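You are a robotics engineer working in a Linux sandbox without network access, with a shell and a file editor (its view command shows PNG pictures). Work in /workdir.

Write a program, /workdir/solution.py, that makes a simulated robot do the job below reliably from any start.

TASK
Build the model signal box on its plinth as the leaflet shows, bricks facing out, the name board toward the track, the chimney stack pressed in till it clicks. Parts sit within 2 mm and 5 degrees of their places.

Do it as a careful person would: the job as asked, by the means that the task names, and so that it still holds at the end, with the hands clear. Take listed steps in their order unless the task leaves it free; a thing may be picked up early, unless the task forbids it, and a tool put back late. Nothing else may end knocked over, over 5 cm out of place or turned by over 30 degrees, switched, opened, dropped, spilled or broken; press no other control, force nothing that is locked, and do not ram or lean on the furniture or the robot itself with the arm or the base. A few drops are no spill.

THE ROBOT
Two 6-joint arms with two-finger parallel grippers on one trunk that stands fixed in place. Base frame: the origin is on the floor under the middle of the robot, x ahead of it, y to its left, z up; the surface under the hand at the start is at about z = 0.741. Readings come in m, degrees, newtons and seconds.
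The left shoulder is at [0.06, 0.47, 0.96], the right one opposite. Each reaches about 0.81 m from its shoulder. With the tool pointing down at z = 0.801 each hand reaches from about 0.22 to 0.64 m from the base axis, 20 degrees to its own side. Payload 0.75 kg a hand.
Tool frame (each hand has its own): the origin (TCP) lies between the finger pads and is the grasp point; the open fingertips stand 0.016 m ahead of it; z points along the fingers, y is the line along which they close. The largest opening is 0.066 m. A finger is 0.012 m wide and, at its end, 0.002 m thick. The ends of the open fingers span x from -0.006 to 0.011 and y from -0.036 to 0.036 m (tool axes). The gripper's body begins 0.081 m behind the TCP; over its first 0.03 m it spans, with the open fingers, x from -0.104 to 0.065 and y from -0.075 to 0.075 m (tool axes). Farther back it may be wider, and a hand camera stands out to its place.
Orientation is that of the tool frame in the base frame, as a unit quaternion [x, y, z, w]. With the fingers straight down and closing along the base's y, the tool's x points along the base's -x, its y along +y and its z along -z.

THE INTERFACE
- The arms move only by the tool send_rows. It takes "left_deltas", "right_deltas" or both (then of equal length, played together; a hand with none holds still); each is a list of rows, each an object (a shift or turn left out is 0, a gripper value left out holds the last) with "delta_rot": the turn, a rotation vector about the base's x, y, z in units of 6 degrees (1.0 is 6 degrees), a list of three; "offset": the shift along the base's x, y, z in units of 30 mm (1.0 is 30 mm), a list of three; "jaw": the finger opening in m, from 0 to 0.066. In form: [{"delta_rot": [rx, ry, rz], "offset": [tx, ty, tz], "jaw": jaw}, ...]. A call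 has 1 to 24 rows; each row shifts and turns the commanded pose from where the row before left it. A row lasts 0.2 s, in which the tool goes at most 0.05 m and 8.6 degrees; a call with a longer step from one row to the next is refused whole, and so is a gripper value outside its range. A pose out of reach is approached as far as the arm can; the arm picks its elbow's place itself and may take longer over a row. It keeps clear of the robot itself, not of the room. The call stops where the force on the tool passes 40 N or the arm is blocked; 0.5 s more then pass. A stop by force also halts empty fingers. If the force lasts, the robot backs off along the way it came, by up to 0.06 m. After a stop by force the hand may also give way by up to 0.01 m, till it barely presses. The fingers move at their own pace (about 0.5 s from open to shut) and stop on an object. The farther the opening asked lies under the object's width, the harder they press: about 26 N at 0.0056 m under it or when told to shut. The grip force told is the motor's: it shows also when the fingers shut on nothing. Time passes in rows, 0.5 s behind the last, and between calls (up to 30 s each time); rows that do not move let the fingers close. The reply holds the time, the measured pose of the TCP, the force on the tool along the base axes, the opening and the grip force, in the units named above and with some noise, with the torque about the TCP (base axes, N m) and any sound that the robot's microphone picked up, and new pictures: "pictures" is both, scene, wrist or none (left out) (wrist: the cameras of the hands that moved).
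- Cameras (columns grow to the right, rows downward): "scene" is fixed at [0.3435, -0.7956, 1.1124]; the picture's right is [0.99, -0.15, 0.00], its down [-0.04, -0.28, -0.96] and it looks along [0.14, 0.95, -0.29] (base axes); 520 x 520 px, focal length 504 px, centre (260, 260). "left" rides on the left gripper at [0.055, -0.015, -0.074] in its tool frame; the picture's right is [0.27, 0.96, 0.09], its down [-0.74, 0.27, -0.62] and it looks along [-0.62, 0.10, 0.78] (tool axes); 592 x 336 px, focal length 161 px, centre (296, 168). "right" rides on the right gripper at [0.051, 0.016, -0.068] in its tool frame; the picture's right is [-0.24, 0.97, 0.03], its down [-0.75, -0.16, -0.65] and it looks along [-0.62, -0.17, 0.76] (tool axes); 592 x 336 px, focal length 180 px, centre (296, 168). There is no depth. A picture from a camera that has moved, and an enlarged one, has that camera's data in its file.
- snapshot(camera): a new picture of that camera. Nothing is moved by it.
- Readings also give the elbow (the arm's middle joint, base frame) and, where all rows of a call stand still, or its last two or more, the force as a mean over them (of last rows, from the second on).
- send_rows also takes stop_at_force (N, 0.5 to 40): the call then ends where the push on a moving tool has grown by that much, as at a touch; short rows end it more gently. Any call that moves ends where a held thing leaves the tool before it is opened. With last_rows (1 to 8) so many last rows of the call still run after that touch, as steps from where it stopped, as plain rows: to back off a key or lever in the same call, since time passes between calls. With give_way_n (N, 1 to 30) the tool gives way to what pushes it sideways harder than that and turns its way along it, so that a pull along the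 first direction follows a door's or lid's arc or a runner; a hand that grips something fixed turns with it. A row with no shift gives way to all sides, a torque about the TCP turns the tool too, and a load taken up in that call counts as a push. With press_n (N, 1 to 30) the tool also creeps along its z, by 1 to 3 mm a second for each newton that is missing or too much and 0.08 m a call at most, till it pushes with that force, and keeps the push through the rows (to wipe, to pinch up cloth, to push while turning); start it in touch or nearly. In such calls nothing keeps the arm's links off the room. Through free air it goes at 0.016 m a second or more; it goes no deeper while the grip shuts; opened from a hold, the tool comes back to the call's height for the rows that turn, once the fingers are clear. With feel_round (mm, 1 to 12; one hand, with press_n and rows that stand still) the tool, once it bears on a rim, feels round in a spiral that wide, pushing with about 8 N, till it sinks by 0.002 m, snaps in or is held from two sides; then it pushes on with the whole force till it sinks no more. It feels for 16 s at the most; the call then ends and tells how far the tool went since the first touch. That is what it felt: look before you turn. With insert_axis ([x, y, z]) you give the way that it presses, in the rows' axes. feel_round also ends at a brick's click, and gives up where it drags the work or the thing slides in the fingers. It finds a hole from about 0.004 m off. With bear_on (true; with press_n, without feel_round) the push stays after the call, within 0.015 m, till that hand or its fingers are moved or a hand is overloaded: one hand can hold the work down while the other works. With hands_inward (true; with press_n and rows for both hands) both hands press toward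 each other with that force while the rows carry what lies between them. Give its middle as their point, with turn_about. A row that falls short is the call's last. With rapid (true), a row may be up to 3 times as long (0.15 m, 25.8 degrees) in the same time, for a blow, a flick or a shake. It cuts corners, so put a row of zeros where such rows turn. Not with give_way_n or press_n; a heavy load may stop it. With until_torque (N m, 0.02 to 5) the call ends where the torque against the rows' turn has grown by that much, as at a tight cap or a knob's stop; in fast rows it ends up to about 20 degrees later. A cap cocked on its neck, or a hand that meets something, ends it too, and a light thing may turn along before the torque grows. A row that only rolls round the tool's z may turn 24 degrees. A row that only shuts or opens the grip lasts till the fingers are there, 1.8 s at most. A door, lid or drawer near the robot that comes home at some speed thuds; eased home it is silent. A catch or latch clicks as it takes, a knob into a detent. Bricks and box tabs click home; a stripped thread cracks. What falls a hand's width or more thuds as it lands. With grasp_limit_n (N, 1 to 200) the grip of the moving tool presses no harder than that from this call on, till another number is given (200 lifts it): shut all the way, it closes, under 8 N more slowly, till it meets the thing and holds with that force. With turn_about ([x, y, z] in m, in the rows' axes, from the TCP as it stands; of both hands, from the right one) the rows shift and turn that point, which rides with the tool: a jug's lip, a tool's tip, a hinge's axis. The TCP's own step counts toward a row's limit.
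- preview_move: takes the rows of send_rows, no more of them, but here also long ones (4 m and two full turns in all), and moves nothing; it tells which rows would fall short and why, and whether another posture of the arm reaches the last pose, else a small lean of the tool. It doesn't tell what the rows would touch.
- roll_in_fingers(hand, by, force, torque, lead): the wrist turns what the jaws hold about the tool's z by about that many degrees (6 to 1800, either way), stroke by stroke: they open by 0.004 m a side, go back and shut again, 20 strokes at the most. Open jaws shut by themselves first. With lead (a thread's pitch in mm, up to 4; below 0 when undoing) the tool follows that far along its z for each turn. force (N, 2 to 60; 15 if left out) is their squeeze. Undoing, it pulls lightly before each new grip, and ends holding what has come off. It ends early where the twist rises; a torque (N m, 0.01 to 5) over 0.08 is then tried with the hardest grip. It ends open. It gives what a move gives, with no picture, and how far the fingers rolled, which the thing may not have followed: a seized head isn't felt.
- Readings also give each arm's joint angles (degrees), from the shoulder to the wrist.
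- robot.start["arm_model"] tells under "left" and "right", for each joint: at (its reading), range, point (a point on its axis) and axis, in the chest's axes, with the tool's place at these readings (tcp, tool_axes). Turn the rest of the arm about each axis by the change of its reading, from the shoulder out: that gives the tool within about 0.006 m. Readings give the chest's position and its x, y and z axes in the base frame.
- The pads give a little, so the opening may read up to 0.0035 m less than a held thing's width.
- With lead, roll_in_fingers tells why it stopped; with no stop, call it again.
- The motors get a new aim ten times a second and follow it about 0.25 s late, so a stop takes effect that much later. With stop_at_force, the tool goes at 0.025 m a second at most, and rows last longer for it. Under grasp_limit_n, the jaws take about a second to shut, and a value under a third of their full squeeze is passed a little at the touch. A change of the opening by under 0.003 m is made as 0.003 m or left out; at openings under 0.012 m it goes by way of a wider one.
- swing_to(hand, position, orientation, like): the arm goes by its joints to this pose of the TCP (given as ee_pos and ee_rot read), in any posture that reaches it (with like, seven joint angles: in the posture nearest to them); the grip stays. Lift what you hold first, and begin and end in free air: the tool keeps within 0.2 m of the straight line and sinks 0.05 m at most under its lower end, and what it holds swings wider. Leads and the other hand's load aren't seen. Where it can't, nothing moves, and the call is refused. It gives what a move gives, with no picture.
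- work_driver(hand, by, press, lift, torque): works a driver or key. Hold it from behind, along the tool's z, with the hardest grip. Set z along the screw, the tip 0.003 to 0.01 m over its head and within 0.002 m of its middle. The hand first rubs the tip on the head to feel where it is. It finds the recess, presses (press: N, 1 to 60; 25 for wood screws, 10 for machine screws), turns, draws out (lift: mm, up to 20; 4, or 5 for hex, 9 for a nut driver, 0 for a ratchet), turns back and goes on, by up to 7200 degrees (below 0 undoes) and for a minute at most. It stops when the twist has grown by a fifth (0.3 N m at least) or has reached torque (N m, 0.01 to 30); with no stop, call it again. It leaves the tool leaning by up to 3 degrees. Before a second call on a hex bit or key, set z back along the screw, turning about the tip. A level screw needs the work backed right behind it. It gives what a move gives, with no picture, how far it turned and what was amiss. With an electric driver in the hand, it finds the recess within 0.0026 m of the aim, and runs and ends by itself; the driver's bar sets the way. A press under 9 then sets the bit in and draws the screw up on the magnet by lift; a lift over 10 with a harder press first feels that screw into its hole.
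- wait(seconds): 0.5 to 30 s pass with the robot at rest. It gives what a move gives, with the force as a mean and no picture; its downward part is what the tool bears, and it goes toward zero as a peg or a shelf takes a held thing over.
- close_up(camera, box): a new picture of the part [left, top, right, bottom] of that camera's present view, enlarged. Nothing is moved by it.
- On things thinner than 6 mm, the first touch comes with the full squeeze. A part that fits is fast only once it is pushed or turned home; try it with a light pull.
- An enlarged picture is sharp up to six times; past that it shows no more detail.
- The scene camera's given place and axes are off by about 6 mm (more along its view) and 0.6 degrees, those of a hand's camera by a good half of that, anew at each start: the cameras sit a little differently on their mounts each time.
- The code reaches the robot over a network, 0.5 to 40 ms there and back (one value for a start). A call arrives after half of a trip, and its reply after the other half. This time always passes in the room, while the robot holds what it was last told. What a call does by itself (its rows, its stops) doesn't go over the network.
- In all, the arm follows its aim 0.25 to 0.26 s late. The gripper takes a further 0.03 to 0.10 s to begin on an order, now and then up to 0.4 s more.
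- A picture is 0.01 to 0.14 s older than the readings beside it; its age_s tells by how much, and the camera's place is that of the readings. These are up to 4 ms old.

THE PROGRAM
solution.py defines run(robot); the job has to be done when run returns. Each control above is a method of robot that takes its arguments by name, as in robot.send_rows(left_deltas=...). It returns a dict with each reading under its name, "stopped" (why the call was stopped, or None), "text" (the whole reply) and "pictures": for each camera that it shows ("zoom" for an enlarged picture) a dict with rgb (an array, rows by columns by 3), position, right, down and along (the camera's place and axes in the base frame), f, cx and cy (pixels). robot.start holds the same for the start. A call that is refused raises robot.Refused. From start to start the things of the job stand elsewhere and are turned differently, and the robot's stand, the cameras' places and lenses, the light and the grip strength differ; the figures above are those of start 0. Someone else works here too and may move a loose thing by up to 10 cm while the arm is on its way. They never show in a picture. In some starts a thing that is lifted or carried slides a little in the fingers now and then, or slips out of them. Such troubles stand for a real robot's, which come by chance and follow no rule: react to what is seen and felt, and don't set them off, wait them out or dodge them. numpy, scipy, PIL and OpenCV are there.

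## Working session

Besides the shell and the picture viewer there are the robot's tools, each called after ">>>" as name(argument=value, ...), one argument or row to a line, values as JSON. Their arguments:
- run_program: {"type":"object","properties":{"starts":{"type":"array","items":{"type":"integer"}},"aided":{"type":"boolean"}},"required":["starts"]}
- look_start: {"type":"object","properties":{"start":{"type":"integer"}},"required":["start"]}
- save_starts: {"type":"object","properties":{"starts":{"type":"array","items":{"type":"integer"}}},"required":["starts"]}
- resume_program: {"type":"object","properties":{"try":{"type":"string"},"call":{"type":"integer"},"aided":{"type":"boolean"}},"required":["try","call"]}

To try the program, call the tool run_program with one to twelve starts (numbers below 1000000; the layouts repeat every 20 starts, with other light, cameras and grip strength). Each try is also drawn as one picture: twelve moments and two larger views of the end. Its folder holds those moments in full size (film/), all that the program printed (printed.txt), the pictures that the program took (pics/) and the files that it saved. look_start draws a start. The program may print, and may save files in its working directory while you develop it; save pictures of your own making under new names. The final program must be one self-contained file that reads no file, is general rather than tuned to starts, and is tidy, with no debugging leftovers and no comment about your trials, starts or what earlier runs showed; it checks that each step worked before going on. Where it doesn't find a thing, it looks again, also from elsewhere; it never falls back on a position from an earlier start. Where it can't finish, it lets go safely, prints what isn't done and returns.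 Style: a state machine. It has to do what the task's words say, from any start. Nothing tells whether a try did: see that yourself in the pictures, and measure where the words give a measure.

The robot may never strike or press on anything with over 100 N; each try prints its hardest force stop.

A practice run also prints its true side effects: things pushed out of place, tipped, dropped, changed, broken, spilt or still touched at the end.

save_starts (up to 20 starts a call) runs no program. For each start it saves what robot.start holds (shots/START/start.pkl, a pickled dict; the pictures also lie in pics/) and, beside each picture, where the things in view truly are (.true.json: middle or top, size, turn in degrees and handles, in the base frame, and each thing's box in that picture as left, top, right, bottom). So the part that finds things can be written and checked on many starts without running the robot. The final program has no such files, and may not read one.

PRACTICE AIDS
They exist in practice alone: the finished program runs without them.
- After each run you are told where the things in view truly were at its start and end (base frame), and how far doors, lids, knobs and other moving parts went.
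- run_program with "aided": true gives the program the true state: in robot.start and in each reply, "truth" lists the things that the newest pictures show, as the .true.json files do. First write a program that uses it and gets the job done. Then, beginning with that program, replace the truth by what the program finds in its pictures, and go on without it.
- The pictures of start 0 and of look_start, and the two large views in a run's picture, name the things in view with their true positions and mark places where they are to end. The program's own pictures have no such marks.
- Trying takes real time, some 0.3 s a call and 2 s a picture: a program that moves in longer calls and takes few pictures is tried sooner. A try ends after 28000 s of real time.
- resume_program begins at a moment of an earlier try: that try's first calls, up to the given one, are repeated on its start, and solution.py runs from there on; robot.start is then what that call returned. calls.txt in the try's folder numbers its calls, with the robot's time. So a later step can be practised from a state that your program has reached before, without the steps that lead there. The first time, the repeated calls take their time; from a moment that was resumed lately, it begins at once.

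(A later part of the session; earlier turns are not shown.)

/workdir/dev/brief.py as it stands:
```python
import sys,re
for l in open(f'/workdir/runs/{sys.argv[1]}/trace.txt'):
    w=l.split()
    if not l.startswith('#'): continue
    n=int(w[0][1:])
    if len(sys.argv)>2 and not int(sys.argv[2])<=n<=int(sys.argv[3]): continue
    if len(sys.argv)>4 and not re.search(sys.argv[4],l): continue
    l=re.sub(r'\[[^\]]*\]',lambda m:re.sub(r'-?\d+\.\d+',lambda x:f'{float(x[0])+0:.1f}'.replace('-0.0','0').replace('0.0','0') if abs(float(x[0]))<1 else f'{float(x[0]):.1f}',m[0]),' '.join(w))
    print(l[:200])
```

```bash
cd /workdir && cat dev/stack.py; python dev/stack.py 026_start77 0.6 446 535 423
```

```text
# usage: stack.py run scale glob...   -> /tmp/a.png
import cv2,numpy as np,sys,glob
fs=[f for g in sys.argv[3:] for f in sorted(glob.glob(f'/workdir/runs/{sys.argv[1]}/v*{g}*.jpg'))]
ims=[cv2.imread(f) for f in fs];w=max(i.shape[1] for i in ims)
im=np.vstack([np.pad(i,((0,0),(0,w-i.shape[1]),(0,0))) for i in ims]);sc=float(sys.argv[2])
cv2.imwrite('/tmp/a.png',cv2.resize(im,None,fx=sc,fy=sc,interpolation=cv2.INTER_AREA));print([f.split('/')[-1] for f in fs])
['v0446_face.jpg', 'v0535_seated.jpg', 'v0423_examine.jpg']
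```

View /tmp/a.png

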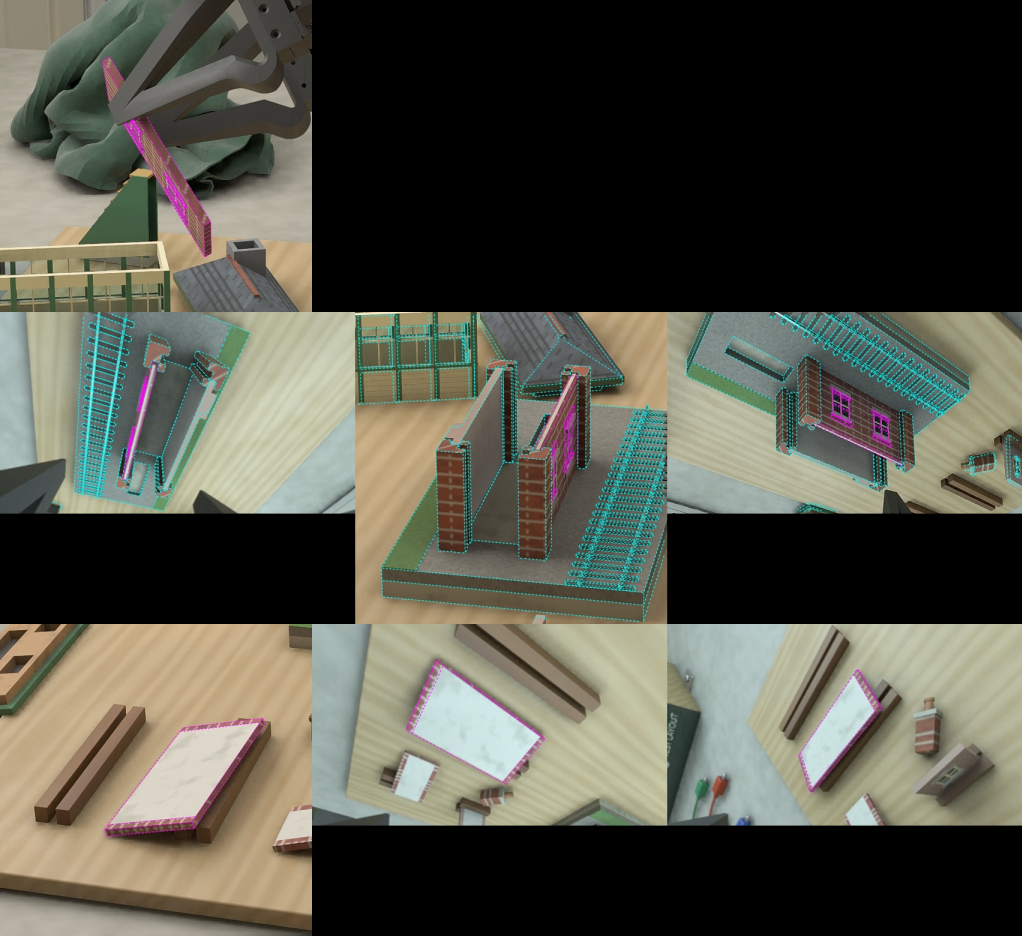

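```bash
cd /workdir && cat src/60_plan.py src/70_rig.py
```

```text
# ---------------------------------------------------------------------------------------------
# Planning how to move a part
# ---------------------------------------------------------------------------------------------

@functools.cache
def resting_turns(name):
    """The orientations in which a part rests on a level top, the upright one first."""
    shape = full_size(name)
    planes, centre = ConvexHull(shape.corners).equations, shape.points.mean(0)
    turns = [STILL]
    for side in PARTS[name].rests:
        near = planes[planes[:, :3] @ unit(side) > 0.85]
        under = near[np.argmax((near[:, :3] @ centre + near[:, 3]) / (near[:, :3] @ unit(side)))]
        turns.append(pose(Rotation.align_vectors(-Z, under[:3] + 1e-6 * Y)[0].as_matrix()))
    return turns


def entry_pose(part, scale, corner, height=0.0):
    """A part's pose, in its seat's axes, with one corner of its foot dipped to that height above
    the seat's rim, a little inside the seat's own corner."""
    sides, slopes = np.array([*corner, 0]), np.radians(part.tilt) * corner
    tilt = rot([-slopes[1], slopes[0], 0])
    tilt = rot(Z * (np.radians(part.skew * corner[0] * corner[1]) - np.arctan2(tilt[1, 0], tilt[0, 0]))) @ tilt
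    offset = Z * (part.depth * scale + height) + X * part.slant * max(height - 4, 0) - sides * (*part.inset, 0)
    return shift(offset) @ about(sides * (*part.foot, 0) * scale, tilt)


def held_aloft(site, shape, grasp):
    """The poses that a part can be given high over the board, held in that grasp."""
    poses = OUTLOOKS @ inv(grasp)
    poses[:, :3, 3] = site.board.middle + Z * 150 - poses[:, :3, :3] @ shape.middle
    return poses


@dataclasses.dataclass
class Plan:
    """How a hand takes a part."""

    cost: float
    arm: Arm
    width: float
    pick: np.ndarray     # the tool's pose as it takes the part
    opening: float       # of the fingers as they come round the part


@dataclasses.dataclass
class Way:
    """How a held part goes into its seat."""

    cost: float
    fold: np.ndarray     # which of its like turns it takes there
    corner: tuple        # the corner that goes in first
    shortfall: float     # how far above its seat it is let go


@dataclasses.dataclass
class Stopover:
    """Where a held part is put down, to be taken anew."""

    cost: float
    T: np.ndarray


@dataclasses.dataclass
class Meeting:
    """Where a held part is handed over, and how the other hand takes it."""

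    cost: float
    T: np.ndarray
    taker: Plan


def cheapest(options):
    return min((option for option in options if option and option.cost < np.inf),
               key=lambda option: option.cost, default=None)


class Planner:
    """Finds the arms and grasps with which a part gets from where it lies into its seat."""

    GAPS = ((12, 0.0), (7, 0.4), (4, 1.5), (2.5, 3.5))   # room beside each open finger, and what it costs
    SQUARE = ((0, 0),)                                   # cant and skew of the fingers against the part
    ASKEW = sorted(itertools.product((0, 6, -6, 12, -12, 20, -20, 30, -30), (0, 8, -8, 16, -16, 25, -25, 35, -35)),
                   key=lambda slants: np.abs(slants).sum())
    RELEASE = 5.0                                        # by how much the fingers open to let go
    DETOUR = 3.0                                         # what any change of grasp costs
    FAIR = 6.0                                           # under this cost, no detour is looked for

    def __init__(self, site, arms, name):
        self.site, self.arms, self.name, self.part = site, list(arms), name, PARTS[name]
        self.shape = site.shapes[name]
        self.relief = site.relief(but=name)
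        self.grasps, self.widths, self.costs = (np.array(c) for c in zip(*self._grasps()))

    def _grasps(self):
        scale = self.site.scale
        for kind, (axis, width, places) in enumerate(self.part.grips):
            inner = finger_points(width * scale + 2.4)
            for (rank, place), bite, sign, degrees in itertools.product(
                    enumerate(places), (6, 4, 2), (1, -1), np.arange(0, 360, 7.5)):
                along = rot(axis * np.radians(degrees)) @ (X if axis[2] else -Z)
                grasp = pose(np.array([np.cross(sign * axis, along), sign * axis, along]).T,
                             np.multiply(place, scale) + bite * along)
                room = np.maximum((self.shape.high - self.shape.low) / 2 - 1.5, 4.2)
                within = (np.abs(grasp[:3, 3] - self.shape.middle) < room)[axis == 0].all()
                if within and self.shape.distance(apply(grasp, inner)).min() > 0:
                    yield grasp, width * scale, 0.1 * rank + 0.15 * (6 - bite) + 1.5 * (kind and self.part.folds == 1)

    @staticmethod
    def strain(arm, tools, slack=0):
        """What it costs the arm to work at these poses; infinite where it can't."""
        lean = np.degrees(np.arccos(np.clip(-tools[..., 2, 2], -1, 1)))
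        cost = np.full(lean.shape, np.inf)
        near = lean < 78 + 6 * slack
        leeway = np.minimum(arm.leeway(tools[near]), arm.leeway(shift(Z * 50) @ tools[near]) + 4) + 2.5 * slack
        cost[near] = np.where(leeway > 0, (lean[near] / 40) ** 2 + 3 * np.exp(-leeway.clip(0) / 10), np.inf)
        return cost

    def crowding(self, tools, openings, slack=0):
        """What it costs to come down to these poses; infinite where the gripper would hit something."""
        hand, fingers = apply(tools, HAND_POINTS), apply(tools, finger_points(openings))
        cost = np.zeros(len(tools))
        for points, margin, height, price in ((hand, 8 - 4 * slack, 6 - 3 * slack, np.inf), (hand, 16, 20, 1),
                                              (fingers, 1 - slack, -2 * slack, np.inf), (fingers, 3, 0, 1.5),
                                              (fingers, 8, 0, 0.5)):
            cost[self.relief.headroom(points, margin).min(-1) < height] += price
        return cost

    def touch(self, point):
        """The best arm and pose for putting the shut fingers on a point."""
        tools = shift(point) @ OUTLOOKS
        crowding = self.crowding(tools, np.zeros(len(tools))) + 2 * np.abs(tools[:, 2, 0])
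        costs = np.array([self.strain(arm, tools) + crowding for arm in self.arms])
        arm, k = np.unravel_index(costs.argmin(), costs.shape)
        return self.arms[arm], tools[k]

    def _settled(self, T, tools, widths, openings):
        """Raises the tool's poses clear of the ground, and tells what that costs; infinite where the open
        fingers would hit the part or the closing ones miss it."""
        def distances(points):
            local = apply(inv(T) @ tools, points)
            return self.shape.distance(local.reshape(-1, 3)).reshape(local.shape[:2])

        fingers = finger_points(openings)
        tips = apply(tools, fingers[:, np.tile(FINGER_POINTS[:, 2] > -15, 2)])
        rise = np.clip(0.3 - self.relief.headroom(tips, 1).min(1), 0, 4 + 30 * np.abs(tools[:, 2, 1]))
        tools[:, 2, 3] += rise
        costs = np.where(distances(fingers).min(1) > 1.8, rise / 3, np.inf)
        for side, (back, price) in itertools.product((1, -1), ((1.5, np.inf), (3, 0.5))):
            pad = np.array(list(itertools.product((-3, 0, 3), (-side, -2.5 * side), -back - np.arange(0, 12, 2))))
            costs[distances(pad + np.multiply.outer(widths, side * Y / 2)[:, None]).min(1) > 0] += price
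        return costs

    def picking(self, arm, T, before, slants=SQUARE):
        """Adds to the costs of the grasps that of taking or leaving the part at a pose. Also gives,
        for each grasp, the tool's pose there and the opening of the fingers."""
        square = T @ self.grasps
        costs, tools, openings = np.full(len(square), np.inf), square.copy(), np.zeros(len(square))
        for cant, skew in slants:
            base = before + abs(cant) / 4 + abs(skew) / 7 + 3 * np.abs(square[:, 2, 1])
            k = np.flatnonzero((base < costs) & (np.abs(square[:, 2, 1]) < 0.6))
            slanted = square @ turn(X, cant)
            slanted[:, :3, :3] = spin(2, np.radians(skew)) @ slanted[:, :3, :3]
            base[k] += self.strain(arm, slanted[k])
            for gap, price in self.GAPS:
                k = k[base[k] + price < costs[k]]
                if len(k):
                    opening, chosen = np.minimum(self.widths[k] + 2 * gap + abs(skew) / 3, WIDE_OPEN), slanted[k]
                    total = base[k] + price + self._settled(T, chosen, self.widths[k], opening)
                    total += self.crowding(chosen, opening)
                    wins = total < costs[k]
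                    costs[k[wins]], tools[k[wins]], openings[k[wins]] = total[wins], chosen[wins], opening[wins]
        return costs, tools, openings

    def _seating(self, arm, grasps, widths, slack=0):
        """For each fold and first corner, the costs and shortfalls of going in with these grasps."""
        seat, part = self.site.seat(self.name), self.part
        shortfalls = np.linspace(0, part.early, 4)
        for fold in part.like_turns:
            home = seat @ fold @ grasps
            strain = self.strain(arm, home, slack)
            k = np.flatnonzero(np.isfinite(strain))
            ends = np.zeros((len(shortfalls), len(grasps)))
            for end, short in zip(ends, shortfalls):
                end[k] = self.crowding(shift(Z * short) @ home[k], widths[k] + self.RELEASE, slack) + short / part.early
            for corner in part.corners:
                tools = seat @ entry_pose(part, self.site.scale, corner) @ fold @ grasps[k]
                costs = strain / 2 + ends.min(0)
                costs[k] += (self.strain(arm, tools, slack) + self.crowding(tools, widths[k], slack)) / 2
                yield costs, fold, corner, shortfalls[ends.argmin(0)]

    def seatings(self):
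        """For each arm, what it costs to seat the part with each grasp."""
        return {arm: self.costs + np.min([costs for costs, *_ in self._seating(arm, self.grasps, self.widths)], 0)
                for arm in self.arms}

    def free_poses(self):
        """Poses in which the part could be left on the bare board. A wall would not stay upright there."""
        dice, board = np.random.default_rng(0), self.site.board
        lying = [rest @ fold for rest in resting_turns(self.name)[1:] for fold in self.part.like_turns]
        poses = dice.choice(lying + [STILL] * 3 * (self.name not in WALLS), 12000) @ shift(-self.shape.middle)
        poses[:, :3] = spin(2, dice.uniform(0, 2 * np.pi, len(poses))) @ poses[:, :3]
        poses[:, :2, 3] += dice.uniform(board.shape.low[:2] + 24, board.shape.high[:2] - 18, (len(poses), 2))
        poses[:, 2, 3] -= apply(poses, self.shape.corners)[..., 2].min(1)
        shadows = apply(board.T, apply(poses, np.r_[self.shape.corners, self.shape.points[:60]]) * (1, 1, 0))
        return board.T @ poses[self.relief.headroom(shadows, 8).min(1) > -1][:360]

    def prospects(self):
        """What it costs to get the part seated: from each arm's grasps, and from each of the free poses. The way
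        may lead through stopovers and, where these are of no use, a hand-over."""
        leaving = {arm: np.array([self.picking(arm, T, 0 * self.costs)[0] for T in self.free_poses]) for arm in self.arms}
        ahead = self.seatings
        for rounds in range(6):
            resting = self.DETOUR + np.min([(leaving[arm] + ahead[arm]).min(1) for arm in self.arms], 0)
            ahead = {arm: np.minimum(ahead[arm], self.costs + (leaving[arm].T + resting).min(1)) for arm in self.arms}
            for arm in self.arms if rounds == 2 else ():
                stranded = leaving[arm][(resting == np.inf) & (leaving[arm].min(1) < self.FAIR)] + self.costs
                for k in set(stranded.argmin(1)):
                    if meeting := self._meeting(arm, self.grasps[k], self.widths[k], ahead):
                        ahead[arm][k] = self.costs[k] + meeting.cost
        return ahead, resting

    def _picks(self, T, ahead, slants):
        """The ways to take the part at a pose, the best first, given what each grasp costs from there on."""
        plans = []
        for arm in self.arms:
            costs, tools, openings = self.picking(arm, T, ahead[arm], slants)
            plans += [Plan(costs[k], arm, self.widths[k], tools[k], openings[k]) for k in np.flatnonzero(costs < np.inf)]
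        return sorted(plans, key=lambda plan: plan.cost)

    def plan(self, T):
        """The best way to take the part at a pose."""
        plans = self._picks(T, self.seatings, self.SQUARE)
        if not plans or plans[0].cost > self.FAIR:
            plans = self._picks(T, self.prospects[0], self.ASKEW)
        if not plans or plans[0].cost > 2 * self.FAIR:
            for plan in self._picks(T, dict.fromkeys(self.arms, self.costs), self.ASKEW)[:120:4]:
                if meeting := self.meeting(plan.arm, inv(T) @ plan.pick, plan.width):
                    plans.append(dataclasses.replace(plan, cost=plan.cost + meeting.cost))
        return cheapest(plans)

    # What can be done with the part once an arm has it in a grasp of some width

    def ways(self, arm, grasp, width):
        """The ways in which it can be seated, the best first."""
        for slack in (0, 1):
            ways = [Way(costs[0] + 2 * slack, fold, corner, shortfalls[0])
                    for costs, fold, corner, shortfalls in self._seating(arm, grasp[None], np.array([width]), slack)]
            if best := cheapest(ways):
                return sorted((way for way in ways if way.cost < best.cost + 1 and way.fold is best.fold),
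                              key=lambda way: way.cost)
        return []

    def stopover(self, arm, grasp, width):
        tools = self.free_poses @ grasp
        costs = np.min([self.strain(arm, tools, slack) + 3 * slack
                        + self.crowding(tools, np.full(len(tools), width + self.RELEASE), slack) for slack in (0, 1)], 0)
        return cheapest(map(Stopover, costs + np.minimum(self.prospects[1], 100), self.free_poses))

    def meeting(self, arm, grasp, width):
        return self._meeting(arm, grasp, width, self.prospects[0])

    def _meeting(self, arm, grasp, width, prospects):
        taker, = set(self.arms) - {arm}
        ahead, openings = prospects[taker], np.minimum(self.widths + 22, WIDE_OPEN)
        k = np.flatnonzero((ahead < np.inf) & (self.grasps[:, :3, 2] @ grasp[:3, 2] < 0.3))
        for points, gap in ((finger_points(self.widths), 6), (finger_points(openings), 6),
                            (np.tile(HAND_POINTS, (len(openings), 1, 1)), 20)):
            for body in (Body(HAND, grasp), *fingers_at(grasp, width), *fingers_at(grasp, width + 12)):
                spread = apply(self.grasps[k], points[k])
                k = k[body.distance(spread.reshape(-1, 3)).reshape(spread.shape[:2]).min(1) > gap]
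        poses = held_aloft(self.site, self.shape, grasp)
        giving, meetings = self.strain(arm, poses @ grasp) + 2 * self.DETOUR, []
        for cost, T in zip(giving[giving < np.inf], poses[giving < np.inf]) if len(k) else ():
            costs = cost + ahead[k] + self.strain(taker, T @ self.grasps[k])
            best = k[costs.argmin()]
            meetings.append(Meeting(costs.min(), T, Plan(0, taker, self.widths[best], T @ self.grasps[best], openings[best])))
        return cheapest(meetings)


# ---------------------------------------------------------------------------------------------
# Moving about and looking
# ---------------------------------------------------------------------------------------------

OUTLOOKS = np.array([turn(X, sideways) @ turn(Y, forward) @ turn(Z, roll) @ DOWN for roll in range(0, 360, 20)
                     for sideways in range(-45, 46, 15) for forward in range(-75, 46, 15)])


def squaring(tool, T, share=1.0):
    """That share of the motion by which closing fingers turn a part square between them."""
    cosines = tool[:3, 1] @ T[:3, :3]
    k = np.abs(cosines).argmax()
    axis = unit(np.cross(T[:3, k] * cosines[k], tool[:3, 1]))
    return about(apply(tool, -Z * 3), rot(axis * share * np.arccos(min(abs(cosines[k]), 1))))


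@dataclasses.dataclass
class Load:
    """A part in the fingers."""

    arm: Arm
    name: str
    shape: Shape
    width: float
    grip: np.ndarray         # its pose in the tool's axes
    failures: int = 0        # how many steps have gone wrong in this grip

    @property
    def body(self):
        return Body(self.shape, self.arm.tool @ self.grip)

    @property
    def held(self):
        return self.arm.opening > min(self.width / 2, 5)

    @property
    def askew(self):
        return angle(squaring(STILL, self.grip), STILL) > 6

    def tool_for(self, T):
        return T @ inv(self.grip)


class Rig:
    """Both arms and the cameras."""

    LOOSE_HEIGHT = 62    # no loose part stands higher than this
    NEAREST = 110        # the hands stay this far ahead of the robot's middle

    def __init__(self, robot, site):
        self.site = site
        self.arms = {name: Arm(robot, name) for name in ('left', 'right')}
        self.cameras = Cameras(robot, site, self.arms)
        self.calibration, self.calibrated = None, False
        self.load = None
        self.watcher = None

    def bulk(self, arm):
        """Points on the gripper and on what it holds, in the tool's axes."""
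        points = [HAND_POINTS, finger_points(arm.opening)]
        if self.load and self.load.arm is arm:
            points.append(apply(self.load.grip, np.r_[self.load.shape.corners, self.load.shape.points[:60]]))
        return np.concatenate(points)

    def other(self, arm):
        return self.arms['left' if arm.name == 'right' else 'right']

    def travel(self, arm, tool):
        """Goes from one pose in free air to another, with the other arm out of the way."""
        self.park(self.other(arm))
        self.cross(arm, tool)

    def park(self, arm):
        """Takes an arm out of the way; one that only watches goes first."""
        watcher, self.watcher = self.watcher, None
        for leaving in filter(None, (watcher, arm)):
            if np.abs(leaving.q - leaving.home).max() > 0.15:
                self.cross(leaving, leaving.tool_at(leaving.home))

    def park_all(self):
        for arm in sorted(self.arms.values(), key=lambda arm: -arm.tool[2, 3]):
            self.park(arm)

    def cross(self, arm, end):
        """Goes up, across and down."""
        arm.bias = STILL
        start, points, relief = arm.tool, self.bulk(arm), self.site.relief()
        near = apart(start, end) < 80 and angle(start, end) < 25
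        lows = [apply(T, points)[:, 2].min() - self.site.T[2, 3] for T in (start, end)]
        for height in (min(lows) if near else self.LOOSE_HEIGHT + 30) + np.arange(0, 320, 20):
            rises = np.maximum(height - np.array(lows), 0)
            up, down = (arm.along(between(T, shift(Z * rise) @ T, int(rise / 40) + 1), arm.posture(T))
                        for T, rise in zip((start, end), rises))
            swept = apply(arm.tool_at(np.linspace(up[-1], down[-1], 40)), points)
            if near and relief.headroom(swept, 8).min() > 10:
                break
            if relief.headroom(swept, 25).min() > 25 and swept[..., 2].min() > self.site.T[2, 3] + self.LOOSE_HEIGHT + 20:
                break
        arm.move([*up, up[-1], down[-1], *down[::-1], *arm.along([end], down[0])])

    def room_at(self, arm, tool, relief):
        return arm.leeway(tool) > 1 and relief.headroom(apply(tool, self.bulk(arm)), 16).min() > 20

    def aloft(self, arm, tool, relief):
        """Whether the hand is clear of everything at this pose, also of parts that haven't been found."""
        nearest, _, lowest = apply(tool, self.bulk(arm)).min(0)
        return nearest > self.NEAREST and lowest > self.site.T[2, 3] + self.LOOSE_HEIGHT + 20 and self.room_at(arm, tool, relief)

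    def _vantages(self, arms, target, direction, distance, past=()):
        """Arms and poses from which the target can be seen past some bodies, from about that direction."""
        relief, options = self.site.relief(), []
        for arm, farther in itertools.product(arms, (0, 50, 110)):
            tools = arm.sight_pose(target, OUTLOOKS, distance + farther)
            tools = tools[arm.leeway(tools) > 6]
            off = np.arccos(np.clip(unit((tools @ arm.mount)[:, :3, 3] - target) @ unit(direction), -1, 1))
            costs = off + 0.08 * np.linalg.norm(arm.posture(tools) - arm.q, axis=1) + farther / 500
            options += zip(costs, itertools.repeat(arm), tools)
        for _, arm, tool in sorted(options, key=lambda option: option[0]):
            eye = (tool @ arm.mount)[:3, 3]
            if self.aloft(arm, tool, relief) and not any(body.hides(target[None], eye)[0] for body in (BEAM, *past)):
                yield arm, tool

    def look_at(self, points, direction, distance, past):
        """A view of these points from one of the hands."""
        for arm, tool in self._vantages(self.arms.values(), points.mean(0), direction, distance, past):
            self.travel(arm, tool)
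            return self.cameras.close_on(arm.name, points)
        raise Trouble('no hand can get a look there')

    def post_watcher(self, worker, points):
        """Has the idle hand look at the points that the other is about to come down to, from across the
        scene camera's line of sight."""
        across = unit(np.cross(Z, self.cameras.scene_pose[:3, 3] - points[0]))
        direction = unit(-across * np.sign(across[0]) - self.site.T[:3, 1]) + 0.5 * Z
        hand = [Body(HAND, shift(-Z * lower) @ worker.tool) for lower in (15, 40)]
        for arm, tool in self._vantages([self.other(worker)], points.mean(0), direction, 260):
            if max(body.hides(points, (tool @ arm.mount)[:3, 3]).mean() for body in hand) < 0.3 \
                    and arm.clearance(worker, np.linspace(arm.q, arm.posture(tool), 10)) > 55:
                self.watcher = arm
                trace('watcher', np.degrees(arm.posture(tool)), apply(inv(self.site.T), (tool @ arm.mount)[:3, 3]))
                return self.cross(arm, tool)

    # Calibration

    def calibrate(self):
        self.park_all()
        self._spot_plinth()
        self.calibration = Calibration(self.site, self.arms.values())
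        for arm in self.arms.values():
            self._fit_fingers(arm)
            for tool in self._stations(arm, 16):
                self.travel(arm, tool)
                known = len(self.calibration.sightings[arm])
                search = (60, 8, (-20, 0, 20)) if not known else (30, 4) if known < 4 else ()
                camera, fit = self.cameras.sight_plinth(arm.name, (10, 2), *search)
                trace('sight', fit.share, tw(inv(arm.camera_at(arm.q)) @ camera))
                if fit.share > 0.76:
                    self.calibration.add(arm, camera, fit.information)
            if len(self.calibration.sightings[arm]) < 6:
                raise Trouble(f'the {arm.name} camera does not find the plinth')
            self.park(arm)
        self.cameras.scene_pose, fit = self.cameras.sight_plinth('scene', (20, 2), 40, 2, (-25, 0, 25))
        trace('scene', fit.share)
        self.calibrated = True

    def _spot_plinth(self):
        """Finds roughly where the board and the plinth are, anywhere on the table."""
        site, options = self.site, []
        view = self.cameras.whole('scene')
        view.blockers = []
        site.place(*Site.ROUGHLY)
        self.cameras.prepare(view)
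        found = scan([view], [site.board, site.plinth], grid(site.T, 0, 1, range(-30, 31, 4)), grid(site.T, 240, 12), 12)
        for T in [motion @ site.T for _, motion in found[:4]]:
            site.place(T, site.scale)
            self.cameras.prepare(view)
            bodies = [site.board, site.plinth]
            start = scan([view], bodies, grid(T, 0, 1, range(-4, 5), (-16, 0, 16)), grid(T, 32, 4), 4)[0][1]
            fit = Fit([view], bodies, [], [Freedom(bodies, T, (20, 20, 20, 1, 1, 3))], (6, 4, 3, 2), start)
            options.append((fit.share, fit.motion @ T))
        _, T = max(options, key=lambda option: option[0])
        trace('spot', np.array([share for share, _ in options]))
        site.place(shift(T[:3, 3]) @ turn(Z, np.degrees(np.arctan2(T[1, 0], T[0, 0]))), site.scale)

    def _fit_fingers(self, arm):
        """Finds how the hand's camera truly sits against the fingers."""
        best, mount = 0, arm.mount
        tips = list(itertools.product((-12, 10), (-40, 40), (-16, 8)))
        for opening, place in ((48, (0, 230, 170)), (42, (-130, 330, 190)), (52, (-80, 150, 200))):
            self.travel(arm, shift(self.site.T[:3, 3] + np.multiply(place, (1, arm.side, 1))) @ DOWN)
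            arm.grip(opening)
            view = self.cameras.close_on(arm.name, apply(arm.tool, tips))
            fingers, view.blockers = fingers_at(arm.tool, arm.opening), []
            view.mask([])
            found = scan([view], fingers, grid(view.T, 0, 1, lifts=range(-10, 11, 2)), grid(view.T, 12, 1), 1.5)
            fit = best_fit([motion for _, motion in found], [view], fingers, [],
                           [Freedom(fingers, view.T, np.repeat((6, 0.3), 3))], (8, 6, 4, 3, 2, 2))
            show('fingers', [view], [finger.moved(fit.motion) for finger in fingers])
            trace('fingers', fit.share, tw(inv(arm.mount) @ inv(fit.motion @ arm.tool) @ view.T))
            if fit.share > best:
                best, mount = fit.share, inv(fit.motion @ arm.tool) @ view.T
            if best > 0.8:
                break
        arm.mount = mount
        arm.grip(WIDE_OPEN)

    def _stations(self, arm, count):
        """Poses from which the arm can see the plinth, in postures as unlike each other as can be."""
        dice, relief, tools = np.random.default_rng(0), self.site.relief(), []
        while len(tools) < 400:
            heading, lean, roll, distance, aside = dice.uniform((0, 0, 0, 170, -190), (360, 62, 360, 330, 190))
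            orientation = turn(Z, heading) @ turn(X, lean) @ turn(Z, roll) @ DOWN
            tool = arm.sight_pose(self.site.plinth.middle, orientation, distance) @ shift(arm.mount[:3, 0] * aside)
            if abs(aside) < 0.6 * distance and arm.leeway(tool) > 6 and self.aloft(arm, shift(-Z * 35) @ tool, relief):
                tools.append(tool)
        postures = arm.posture(np.array(tools))
        unlike = cdist(postures, postures, 'seuclidean')
        chosen = [unlike.max(1).argmin()]
        while len(chosen) < count:
            chosen.append(unlike[chosen].min(0).argmax())
        route = chosen[:1]
        while len(route) < count:
            route.append(min(set(chosen) - set(route), key=lambda k: np.abs(postures[k] - postures[route[-1]]).sum()))
        return [tools[k] for k in route]
```

```bash
cd /workdir && cat src/40_arm.py && sed -n 1,220p src/50_site.py | sed -n 40,165p
```

```text
# ---------------------------------------------------------------------------------------------
# The gripper, in the tool's axes, with the origin between the ends of the fingers
# ---------------------------------------------------------------------------------------------

WIDE_OPEN = 66.0


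def finger_shape(side):
    def slab(outline, thickest):
        return Solid([(x, side * y, z) for x, z in outline
                      for y in (-0.102 * z, min(1.75 - 0.437 * z, thickest))], 'finger')

    ring = np.arange(16) * np.pi / 8
    return Shape([slab([(-4.95, 0), (4.95, 0), (15.55, -53), (-24.1, -53)], 25),
                  slab([(-24.1, -53), (15, -53), (15, -72), (-31, -72)], 24.5),
                  slab(zip(12.1 + 12.2 * np.cos(ring), -67.1 + 12.2 * np.sin(ring)), 24),
                  slab([(-23, -72), (17, -72), (17, -90), (-23, -90)], 27)], spacing=4)


FINGERS = {side: finger_shape(side) for side in (1, -1)}
CAMERA_OUTLINE = ((27, -100), (53, -82), (67, -96), (53, -110))
BRACKET_OUTLINE = ((-42, -155), (-42, -138), (-108, -110), (-126, -140), (-85, -160))
HAND = Shape([box((-23, 22), 77, (-121, -90), 'finger'), box((-42, 18), 25, (-230, -112), 'finger'),
              Solid([(x, y, z) for x, z in CAMERA_OUTLINE for y in (-28, 28)], 'finger'),
              Solid([(x, y, z) for x, z in BRACKET_OUTLINE for y in (-22, 22)], 'finger')], spacing=9)
FINGER_POINTS = np.array([(x, y, z) for z in (0, -2, -5, -8, -12, -16, -21, -27, -34, -42, -53, -65, -78)
                          for x in np.linspace(-5 + 0.36 * z, 5 - (0.2 if z > -55 else 0.3) * z, 4)
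                          for y in (-0.1 * z, min(1.75 - 0.44 * z, 26))])
HAND_POINTS = np.concatenate([HAND.points[:260], *HAND.lumps])


def finger_points(opening):
    """Points on both fingers; for an array of openings, one set for each."""
    one = FINGER_POINTS + np.multiply.outer(opening, Y / 2)[..., None, :]
    return np.concatenate([one, one * (1, -1, 1)], -2)


def fingers_at(tool, opening):
    return [Body(shape, tool @ shift(Y * side * opening / 2)) for side, shape in FINGERS.items()]


# ---------------------------------------------------------------------------------------------
# The arms
# ---------------------------------------------------------------------------------------------

UPPER_ARM, FOREARM, WRIST_TO_TCP, CRANK = 305.85, 300.0, 199.7, np.radians(11.23)
TCP_TO_TIPS = shift((3.5, 0, 16))
TOOL_AXES = np.array([[0, 0, 1], [0, 1, 0], [-1, 0, 0.0]])
DOWN = pose(np.diag([-1.0, 1, -1]))
BEAM = Body(Shape([box((0, 180), (y, y + 118), (773, 833), 'finger') for y in range(-590, 590, 118)], 100), STILL)
JOINT_LOW, JOINT_HIGH = np.radians([[-120, -60, 26, -110, 10, -170], [120, 67, 165, 110, 121, 170]])
OVERRUN = np.radians([30, 2, 3, 40, 3, 3])                 # by how much the joints may pass those working ranges
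SAG = np.radians([0, 0.17, 0.08, 0.8, 0.2, 0])             # of each joint, for a newton metre of load
PLAY = np.radians([0.15, 0.85, 0.3, 0.2, 0.15, 0.2])       # by how much friction holds a joint back
SMALLEST_STEP = np.radians([0.03, 0.04, 0.06, 0.08, 0.08, 0.15])


class Trouble(Exception):
    """A step did not come out as it should have."""


class Blocked(Trouble):
    """An arm was stopped on its way."""


def spin(axis, angles):
    """Rotation matrices about a coordinate axis."""
    R = np.zeros(np.shape(angles) + (3, 3))
    a, b = (axis + 1) % 3, (axis + 2) % 3
    R[..., axis, axis] = 1
    R[..., a, a] = R[..., b, b] = np.cos(angles)
    R[..., b, a], R[..., a, b] = np.sin(angles), -np.sin(angles)
    return R


def camera_pose(picture):
    axes = np.array([picture['right'], picture['down'], picture['along']]).T
    return pose(Rotation.from_matrix(axes).as_matrix(), np.array(picture['position']) * 1000)


class Arm:
    """One arm. `errors` tells how its readings are off: for each joint an offset, a sag under the
    arm's weight and two terms that go round with it; last, a shift and turn of the fingers.
    `bias` is what pictures add to that for the place where the hand now is."""

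    ERROR_SPREADS = np.array([[0.05] * 6, [0, 0.005, 0.005, 0.015, 0.015, 0], [0.004] * 6, [0.004] * 6,
                              [0.7, 0.5, 1.2, 0.004, 0.004, 0.004]])

    def __init__(self, robot, name):
        self.robot, self.name = robot, name
        self.side = 1 if name == 'left' else -1
        self.shoulder = np.array([60.0, 470 * self.side, 960])
        self.errors, self.bias = np.zeros_like(self.ERROR_SPREADS), STILL
        self.clicks = 0
        self._take(robot.start)
        self.command = self.forward(self.q - SAG * self.loads(self.q))
        picture = robot.start['pictures'][name]
        self.mount = inv(self.reading @ TCP_TO_TIPS) @ camera_pose(picture)
        self.f, self.size = picture['f'], np.array(picture['rgb'].shape[1::-1])
        self.gaze = unit((0, -0.28 * self.size[1], self.f))
        self.home = np.radians([-10 * self.side, -28, 95, 0, 80, 0])

    # Kinematics; all of it takes arrays of postures or poses as well.

    def _links(self, q):
        waist = spin(2, q[..., 0])
        elbow = self.shoulder + (waist @ spin(1, q[..., 1] + CRANK))[..., 2] * UPPER_ARM
        forearm = waist @ spin(1, q[..., 1] + q[..., 2] - np.pi / 2) @ spin(0, q[..., 3])
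        hand = forearm @ spin(1, q[..., 4]) @ spin(0, q[..., 5]) @ TOOL_AXES
        return waist, elbow, forearm, elbow + forearm[..., 0] * FOREARM, hand

    def forward(self, q):
        *_, wrist, hand = self._links(q)
        T = np.zeros(q.shape[:-1] + (4, 4))
        T[..., :3, :3], T[..., :3, 3], T[..., 3, 3] = hand, wrist + hand[..., 2] * WRIST_TO_TCP, 1
        return T

    def inverse(self, T):
        x, y, z = np.moveaxis(T[..., :3, 3] - T[..., :3, 2] * WRIST_TO_TCP - self.shoulder, -1, 0)
        far = np.clip(np.sqrt(x * x + y * y + z * z), 10, UPPER_ARM + FOREARM - 0.1)
        waist = np.arctan2(y, x)
        upper = np.arctan2(np.hypot(x, y), z) - np.arccos((UPPER_ARM ** 2 + far ** 2 - FOREARM ** 2) / (2 * UPPER_ARM * far))
        bend = np.arccos((far ** 2 - UPPER_ARM ** 2 - FOREARM ** 2) / (2 * UPPER_ARM * FOREARM))
        M = spin(1, np.pi / 2 - upper - bend) @ spin(2, -waist) @ T[..., :3, :3] @ TOOL_AXES.T
        return np.stack([waist, upper - CRANK, bend + CRANK, np.arctan2(M[..., 1, 0], -M[..., 2, 0]),
                         np.arccos(np.clip(M[..., 0, 0], -1, 1)), np.arctan2(M[..., 0, 1], M[..., 0, 2])], -1)

    def loads(self, q):
        """Roughly the torques that the arm's weight puts on its joints, in newton metres."""
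        waist, elbow, forearm, wrist, hand = self._links(q)
        weights = ((self.shoulder / 3 + elbow / 1.5, 7.8), (0.35 * elbow + 0.65 * wrist, 6.9),
                   (wrist + 95 * hand[..., 2], 7.4))
        hinges = ((self.shoulder, waist[..., 1], 0), (elbow, waist[..., 1], 1), (wrist, forearm[..., 0], 2),
                  (wrist, forearm[..., 1], 2))
        torques = np.zeros(q.shape)
        for joint, (point, axis, first) in enumerate(hinges, 1):
            lever = sum((centre - point) * newtons for centre, newtons in weights[first:]) / 1000
            torques[..., joint] = lever[..., 0] * axis[..., 1] - lever[..., 1] * axis[..., 0]
        return torques

    def _misreading(self, q):
        offset, sag, sine, cosine, _ = self.errors
        return offset + sag * self.loads(q) + sine * np.sin(q) + cosine * np.cos(q)

    def tool_at(self, q):
        return self.bias @ self.forward(q + self._misreading(q)) @ TCP_TO_TIPS @ untwist(self.errors[-1])

    def camera_at(self, q):
        return self.tool_at(q) @ self.mount

    def posture(self, tool):
        """The joint readings at which the fingers truly are at this pose."""
        true = self.inverse(inv(self.bias) @ tool @ inv(TCP_TO_TIPS @ untwist(self.errors[-1])))
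        return true - self._misreading(true - self._misreading(true))

    def leeway(self, tool):
        """By how many degrees the joints stay inside their working ranges at this pose."""
        q = self.posture(tool)
        return np.degrees(np.minimum(q - JOINT_LOW, JOINT_HIGH - q).min(-1))

    @property
    def tool(self):
        return self.tool_at(self.q)

    def beads(self, q):
        """The centres and radii of balls that cover the arm."""
        _, elbow, _, wrist, _ = self._links(q)
        links = np.r_[np.linspace(self.shoulder, elbow, 8), np.linspace(elbow, wrist, 8)]
        hand = apply(self.tool_at(q), np.r_[HAND_POINTS[::3], finger_points(self.opening)[::5]])
        return np.r_[links, hand], np.repeat([55, 12], [len(links), len(hand)])

    def clearance(self, other, postures):
        """How near the arm comes to the other one in these postures."""
        theirs, their_radii = other.beads(other.q)
        return min((cdist(own, theirs) - radii[:, None] - their_radii).min() for own, radii in map(self.beads, postures))

    def sight_pose(self, target, orientation, distance):
        """The pose with that orientation from which the camera sees the target clear of the fingers."""
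        tool = orientation.copy()
        tool[..., :3, 3] = target - tool[..., :3, :3] @ apply(self.mount, distance * self.gaze)
        return tool

    # Motion

    def _take(self, reply):
        self.reply = reply
        self.clicks += any(word in str(reply.get('heard')) for word in ('snap', 'click'))
        self.reading = pose(Rotation.from_quat(reply[self.name + '_ee_rot']).as_matrix(),
                            np.array(reply[self.name + '_ee_pos']) * 1000)
        self.q = self.inverse(self.reading)
        self.opening = reply[self.name + '_grip_width'] * 1000
        self.lift = reply[self.name + '_ft_force'][2]

    def _send(self, rows, **options):
        try:
            self._take(self.robot.send_rows(**{self.name + '_deltas': rows}, **options))
        except self.robot.Refused as refusal:
            raise Trouble(f'the {self.name} arm refuses a move: {refusal}') from refusal
        if self.reply['stopped']:
            self.command = self.reading
            raise Blocked(f"the {self.name} arm stopped: {self.reply['stopped']}")

    @property
    def aim(self):
        """The posture that the motors are told to take."""
        return self.inverse(self.command)

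    def drive(self, postures):
        """Gives the motors these postures as their aims, one for each row."""
        for first in range(0, len(postures), 24):
            poses = [self.command, *self.forward(np.array(postures[first:first + 24]))]
            self._send([{'offset': ((B[:3, 3] - A[:3, 3]) / 30).tolist(),
                         'delta_rot': (np.degrees(rotvec(B[:3, :3] @ A[:3, :3].T)) / 6).tolist()}
                        for A, B in zip(poses, poses[1:])])
            self.command = poses[-1]

    def ramp(self, start, end, pace=30.0):
        """Postures from one to another, with the tool going about `pace` from each to the next."""
        fine = self.forward(np.linspace(start, end, 21))
        rows = max(max(apart(a, b) / pace, angle(a, b) / (pace / 4)) for a, b in zip(fine, fine[1:])) * 20
        return list(np.linspace(start, end, int(rows) + 2)[1:])

    def _reaching(self, tool):
        """The posture for a pose; if that is too far off, the tool leans outward till its tips get there."""
        axis = unit(np.cross(tool[:3, 2], tool[:3, 3] - self.shoulder))
        postures = self.posture(np.array([about(tool[:3, 3], turn(axis, lean)) @ tool for lean in np.arange(0, 40, 0.5)]))
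        return postures[np.argmax(postures[:, 2] > JOINT_LOW[2] - OVERRUN[2])]

    def along(self, tools, q):
        """The postures that lead on from one through these poses, as nearly as the joints' ranges allow."""
        postures = np.unwrap([q, *map(self._reaching, tools)], axis=0)[1:]
        return list(np.clip(postures, JOINT_LOW - OVERRUN, JOINT_HIGH + OVERRUN))

    def move(self, postures, pace=30.0, rest=1, learn=0.0):
        """Moves through these postures and rests at the last. The aims lead the joints by their sag and
        friction; in free air, a share of the error that is left is learnt for the next move."""
        q, aims = self.q, [self.aim]
        for goal in postures:
            lead = PLAY * np.clip((goal - q) / SMALLEST_STEP, -1, 1)
            first, last = (posture + lead - SAG * self.loads(posture) for posture in (q, goal))
            aims += self.ramp(aims[-1], first) + self.ramp(first, last, pace)
            q = goal
        self.drive(aims[1:] + aims[-1:] * rest)
        if np.abs(q - self.q).max() > 0.2:
            self.command = self.reading
            raise Blocked(f'the {self.name} arm did not get where it was sent')
        self.command = self.forward(aims[-1] - learn * np.clip(q - self.q, -0.03, 0.03))

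    def follow(self, tools, pace, **options):
        self.move(self.along(tools, self.q), pace, **options)

    def bear_down(self, hardest):
        """Pushes straight down on what the fingers touch, harder in steps up to that many newtons or till
        it clicks, and eases off again. Each joint's aim gets ahead by as much as the joint gives way."""
        start, levers = self.aim, (self.tool[2, 3] - self.tool_at(self.q + 1e-3 * np.eye(6))[:, 2, 3])
        clicks = self.clicks
        for newtons in range(4, hardest + 1, 4):
            if self.clicks == clicks:
                self.drive([start + SAG * levers * min(n, newtons) for n in range(newtons - 3, newtons + 3)])
                trace('press', newtons, self.tool[:3, 3], np.array(self.reply[self.name + '_ft_force']), self.clicks)
        self.drive(self.ramp(self.aim, start, 3))

    def grip(self, opening, force=200):
        self._send([{'jaw': float(np.clip(opening, 0, WIDE_OPEN)) / 1000}], grasp_limit_n=force)
        if margin not in self._widened:
            disc = cv2.getStructuringElement(cv2.MORPH_ELLIPSE, (2 * margin + 1,) * 2)
            self._widened[margin] = cv2.dilate(self.heights, disc)
        local = apply(self.back, points)
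        cells = np.clip(local[..., :2].round().astype(int) + self.HALF, 0, 2 * self.HALF - 1)
        return local[..., 2] - self._widened[margin][cells[..., 1], cells[..., 0]]


class Site:
    """The board's pose, the kit's scale, the plinth, and the parts that have been found."""

    ROUGHLY = shift((400, 0, 750)) @ turn(Z, -90), 0.96    # where the search for the plinth is centred

    def __init__(self):
        self.parts = {}
        self.built = []
        self.place(*self.ROUGHLY)

    def place(self, T, scale):
        self.T, self.scale = T, scale
        self.shapes = {name: full_size(name).scaled(scale) for name in (*GROUNDS, *PARTS)}
        self.table, self.board, self.plinth = (Body(self.shapes[name], T) for name in GROUNDS)

    @property
    def building(self):
        return [self.plinth, *(self.parts[name] for name in self.built)]

    @property
    def storeys(self):
        """The seated parts that have seats for others."""
        return [name for name in self.built if any(part.parent == name for part in PARTS.values())]

    def stack(self, name):
        """A seated part and all that it carries."""
        return [self.parts[name], *(body for child in self.built if PARTS[child].parent == name
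                                    for body in self.stack(child))]

    @property
    def ground_floor(self):
        """The corners of a box round the piers, the lower ones first."""
        corners = [(BOX_X + x, BOX_Y + y, z) for z in (0, 66) for x in (-60, 60) for y in (-32, 32)]
        return apply(self.plinth.T, np.multiply(corners, self.scale))

    def seat(self, name):
        """Where a part belongs, going by where the part that holds it is."""
        part = PARTS[name]
        parent = self.parts[part.parent].T if part.parent in self.built else (
            self.seat(part.parent) if part.parent in PARTS else self.plinth.T)
        return parent @ pose(part.seat[:3, :3], part.seat[:3, 3] * self.scale)

    def bodies(self, but=None):
        return [self.board, self.plinth, *(body for name, body in self.parts.items() if name != but)]

    def relief(self, but=None):
        return Relief(self, self.bodies(but))


class Cameras:
    """Takes enlarged pictures, and finds from the plinth exactly where they were taken."""

    def __init__(self, robot, site, arms):
        self.robot, self.site, self.arms = robot, site, arms
        self.lenses = {name: (p['f'], np.array([p['cx'], p['cy']]), np.array(p['rgb'].shape[1::-1]))
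                       for name, p in robot.start['pictures'].items()}
        self.scene_pose = camera_pose(robot.start['pictures']['scene'])

    def pose_of(self, name):
        return self.scene_pose if name == 'scene' else self.arms[name].camera_at(self.arms[name].q)

    def window(self, name, centre, zoom, T=None):
        """A view of the part of the camera's picture round that pixel."""
        size = self.lenses[name][2]
        half = size / 2 / np.clip(zoom, 1, 6)
        centre = np.clip(centre, half, size - half)
        box_ = np.r_[centre - half, centre + half].round().astype(int).tolist()
        picture = self.robot.close_up(camera=name, box=box_)['pictures']['zoom']
        T = self.pose_of(name) if T is None else T
        blockers = [BEAM]
        for arm in self.arms.values():
            if arm.name == name:
                blockers += fingers_at(T @ inv(arm.mount), arm.opening)
            else:
                blockers += [Body(HAND, arm.tool), *fingers_at(arm.tool, arm.opening)]
        centre = np.array([picture['cx'], picture['cy']]) - 0.5
        view = View(name, np.asarray(picture['rgb']), picture['f'], centre, T, blockers)
        self.prepare(view)
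        return view

    def prepare(self, view):
        view.mask([])
        view.balance([self.site.table, self.site.board, self.site.plinth])

    def whole(self, name):
        return self.window(name, self.lenses[name][1], 1)

    def close_on(self, name, points, T=None):
        """A view that just holds these points."""
        f, centre, size = self.lenses[name]
        q = apply(inv(self.pose_of(name) if T is None else T), points)
        pixels = np.clip(q[:, :2] / np.maximum(q[:, 2:], 1) * f + centre, 0, size)
        low, high = pixels.min(0), pixels.max(0)
        return self.window(name, (low + high) / 2, (size / (high - low + 10)).min(), T)

    def home_in(self, view, reach, twist_reach, depths=(0,)):
        """Roughly corrects a view whose picture of the plinth may be that far off and turned."""
        site = self.site
        middle, step = site.plinth.middle, max(reach / 20, 3)
        ray = unit(middle - view.eye)
        starts = [shift(ray * depth) @ about(middle, turn(ray, degrees))
                  for degrees in range(-twist_reach, twist_reach + 1, 2) for depth in depths]
        found = scan([view], [site.board, site.plinth], starts, grid(facing(middle, ray), reach, step), 1.5 * step)
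        view.move(inv(found[0][1]))
        self.prepare(view)

    @staticmethod
    def register(views, bodies, spread, others=()):
        """Finds by the edges of some bodies how far off views are that were taken from one place. The last view
        is the closest; `spread` is the shift and turn to be expected."""
        middle = bodies[0].middle
        ray = unit(middle - views[0].eye)
        starts = [shift(ray * depth * spread[0]) @ about(middle, turn(ray, roll * spread[1]))
                  for depth, roll in itertools.product((-1, 0, 1), repeat=2)]
        start = scan(views[-1:], bodies[:1], starts, grid(facing(middle, ray), 14, 1), 1.5, [*bodies, *others])[0][1]
        return best_fit([*(nudges(bodies[0].T, 4) @ start), STILL], views, bodies, others,
                        [Freedom(bodies, views[0].T, np.repeat(spread, 3))], (12, 8, 6, 4, 3, 2))
```

```bash
cd /workdir && python dev/brief.py 026_start77 228 260 | cut -c1-190; python dev/brief.py 026_start77 336 354 | cut -c1-190
```

```text
#230 inspect flue wall flue wall 1.63 [5.9 1.5 -0.1 1.7 0.2 0.6]
#230 ===== flue wall left 0.96 lean 8.37 cant 2.92 [-0.8 0 30.0]
#230 STATE PICK flue wall t 616 cpu 149 MB 480
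#233 refine flue wall 0.68 0.48 [-0.1 3.4 0.1 -0.8 0.3 -0.8]
#235 lower 28 [0 0.4 -0.6 0.5 0.2 0] 3.40
#236 refine flue wall 0.70 0.44 [0.2 0.3 0.1 -0.3 -0.1 -0.1]
#238 lower 16 [-0.5 0 -1.2 0 -0.2 0] 3.60
#239 lower 6 [0.6 -0.9 0.3 -0.1 -0.2 -0.1] 3.00
#240 lower 0 [0.5 2.1 -1.1 0 -0.3 -0.2] 4.70
#241 light 3.20 4.80
#243 closed 2.40 3.30
#247 measure 0.73 [0.5 0.8] 0.75 [-3.1 -0.4 -0.7 0.1 1.1 0.8]
#247 grip vs plan [-5.7 0.1 -4.1 0 0.6 -1.2] askew 1.17 28.70
#247 STATE CARRY flue wall t 643 cpu 151 MB 480
#248 slide 9 0.69 [0.1 0.3 0]
#249 slide 48 0.91 [0 0 0]
#249 carry Way 0.72
#249 STATE INSERT flue wall t 646 cpu 152 MB 480
#251 watcher [60.4 1.8 114.4 -25.4 26.9 33.9] [137.8 -166.9 247.0]
#253 -- attempt 0 (1, 1) 0.00 2
#254 go [65.1 -8.8 1.7 0.8] togo [-2.6 2.1] depths [-16.9 -17.4 -19.5 -20.0] err [3.9 -1.1 -1.4] Fz 3.00
#255 go [57.4 -9.1 2.1 0.4] togo [0.4 2.5] depths [-8.9 -9.5 -12.1 -12.6] err [0.9 -1.1 -2.0] Fz 2.00
#258 slide 48 0.82 [0 0 0]
#258 slid 0.86 [0.1 -0.1 0] 0.90 [0.2 -0.1 -0.4] 0.82 [-0.1 -0.1 0] 0.92 [-0.5 0.2 -0.5] plays
#258 measure 0.90 [0.9 0.8 1.0] 0.50 [-0.1 1.4 -0.1 0.2 -1.0 -0.8]
#258 SEEN [58.4 -9.5 1.1 -0.5] togo [-0.4 3.5] depths [-10.7 -11.3 -12.3 -12.9] Fz 2.00
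#259 go [56.3 -8.7 2.2 0.7] togo [1.0 0.7] depths [-7.7 -8.2 -11.0 -11.5] err [0.3 0.5 0.8] Fz -5.20
#260 go [50.6 -8.6 2.1 0.4] togo [1.1 0.8] depths [-2.2 -2.7 -5.3 -5.8] err [0.2 0.6 -2.3] Fz 0.20
#337 refine two-window wall 0.95 0.39 [0.5 0.3 0.1 0.5 0.2 -0.1]
#339 lower 28 [1.2 -1.6 1.8 -0.6 -0.6 -0.3] 2.80
#340 refine two-window wall 0.93 0.37 [-0.1 -0.1 0 -0.7 0.1 0]
#342 lower 16 [-1.6 1.0 0.3 0.2 0.3 0.3] 4.00
#343 lower 6 [-0.9 -1.1 -0.6 -0.1 0.3 -0.1] 3.10
#344 lower 0 [-0.3 0.1 0 -0.1 -0.2 0] 2.90
#345 light 2.70 12.90
#347 closed 2.70 3.30
#351 measure 0.83 [0.9 0.8] 0.47 [0.7 0 1.0 0.8 0 0.2]
#351 grip vs plan [1.8 -0.2 -1.5 0.8 0.5 0] askew 0.85 13.10
#351 STATE CARRY two-window wall t 843 cpu 171 MB 480
#353 TROUBLE TEST DROP
#353 STATE RECOVER two-window wall t 845 cpu 171 MB 480
```

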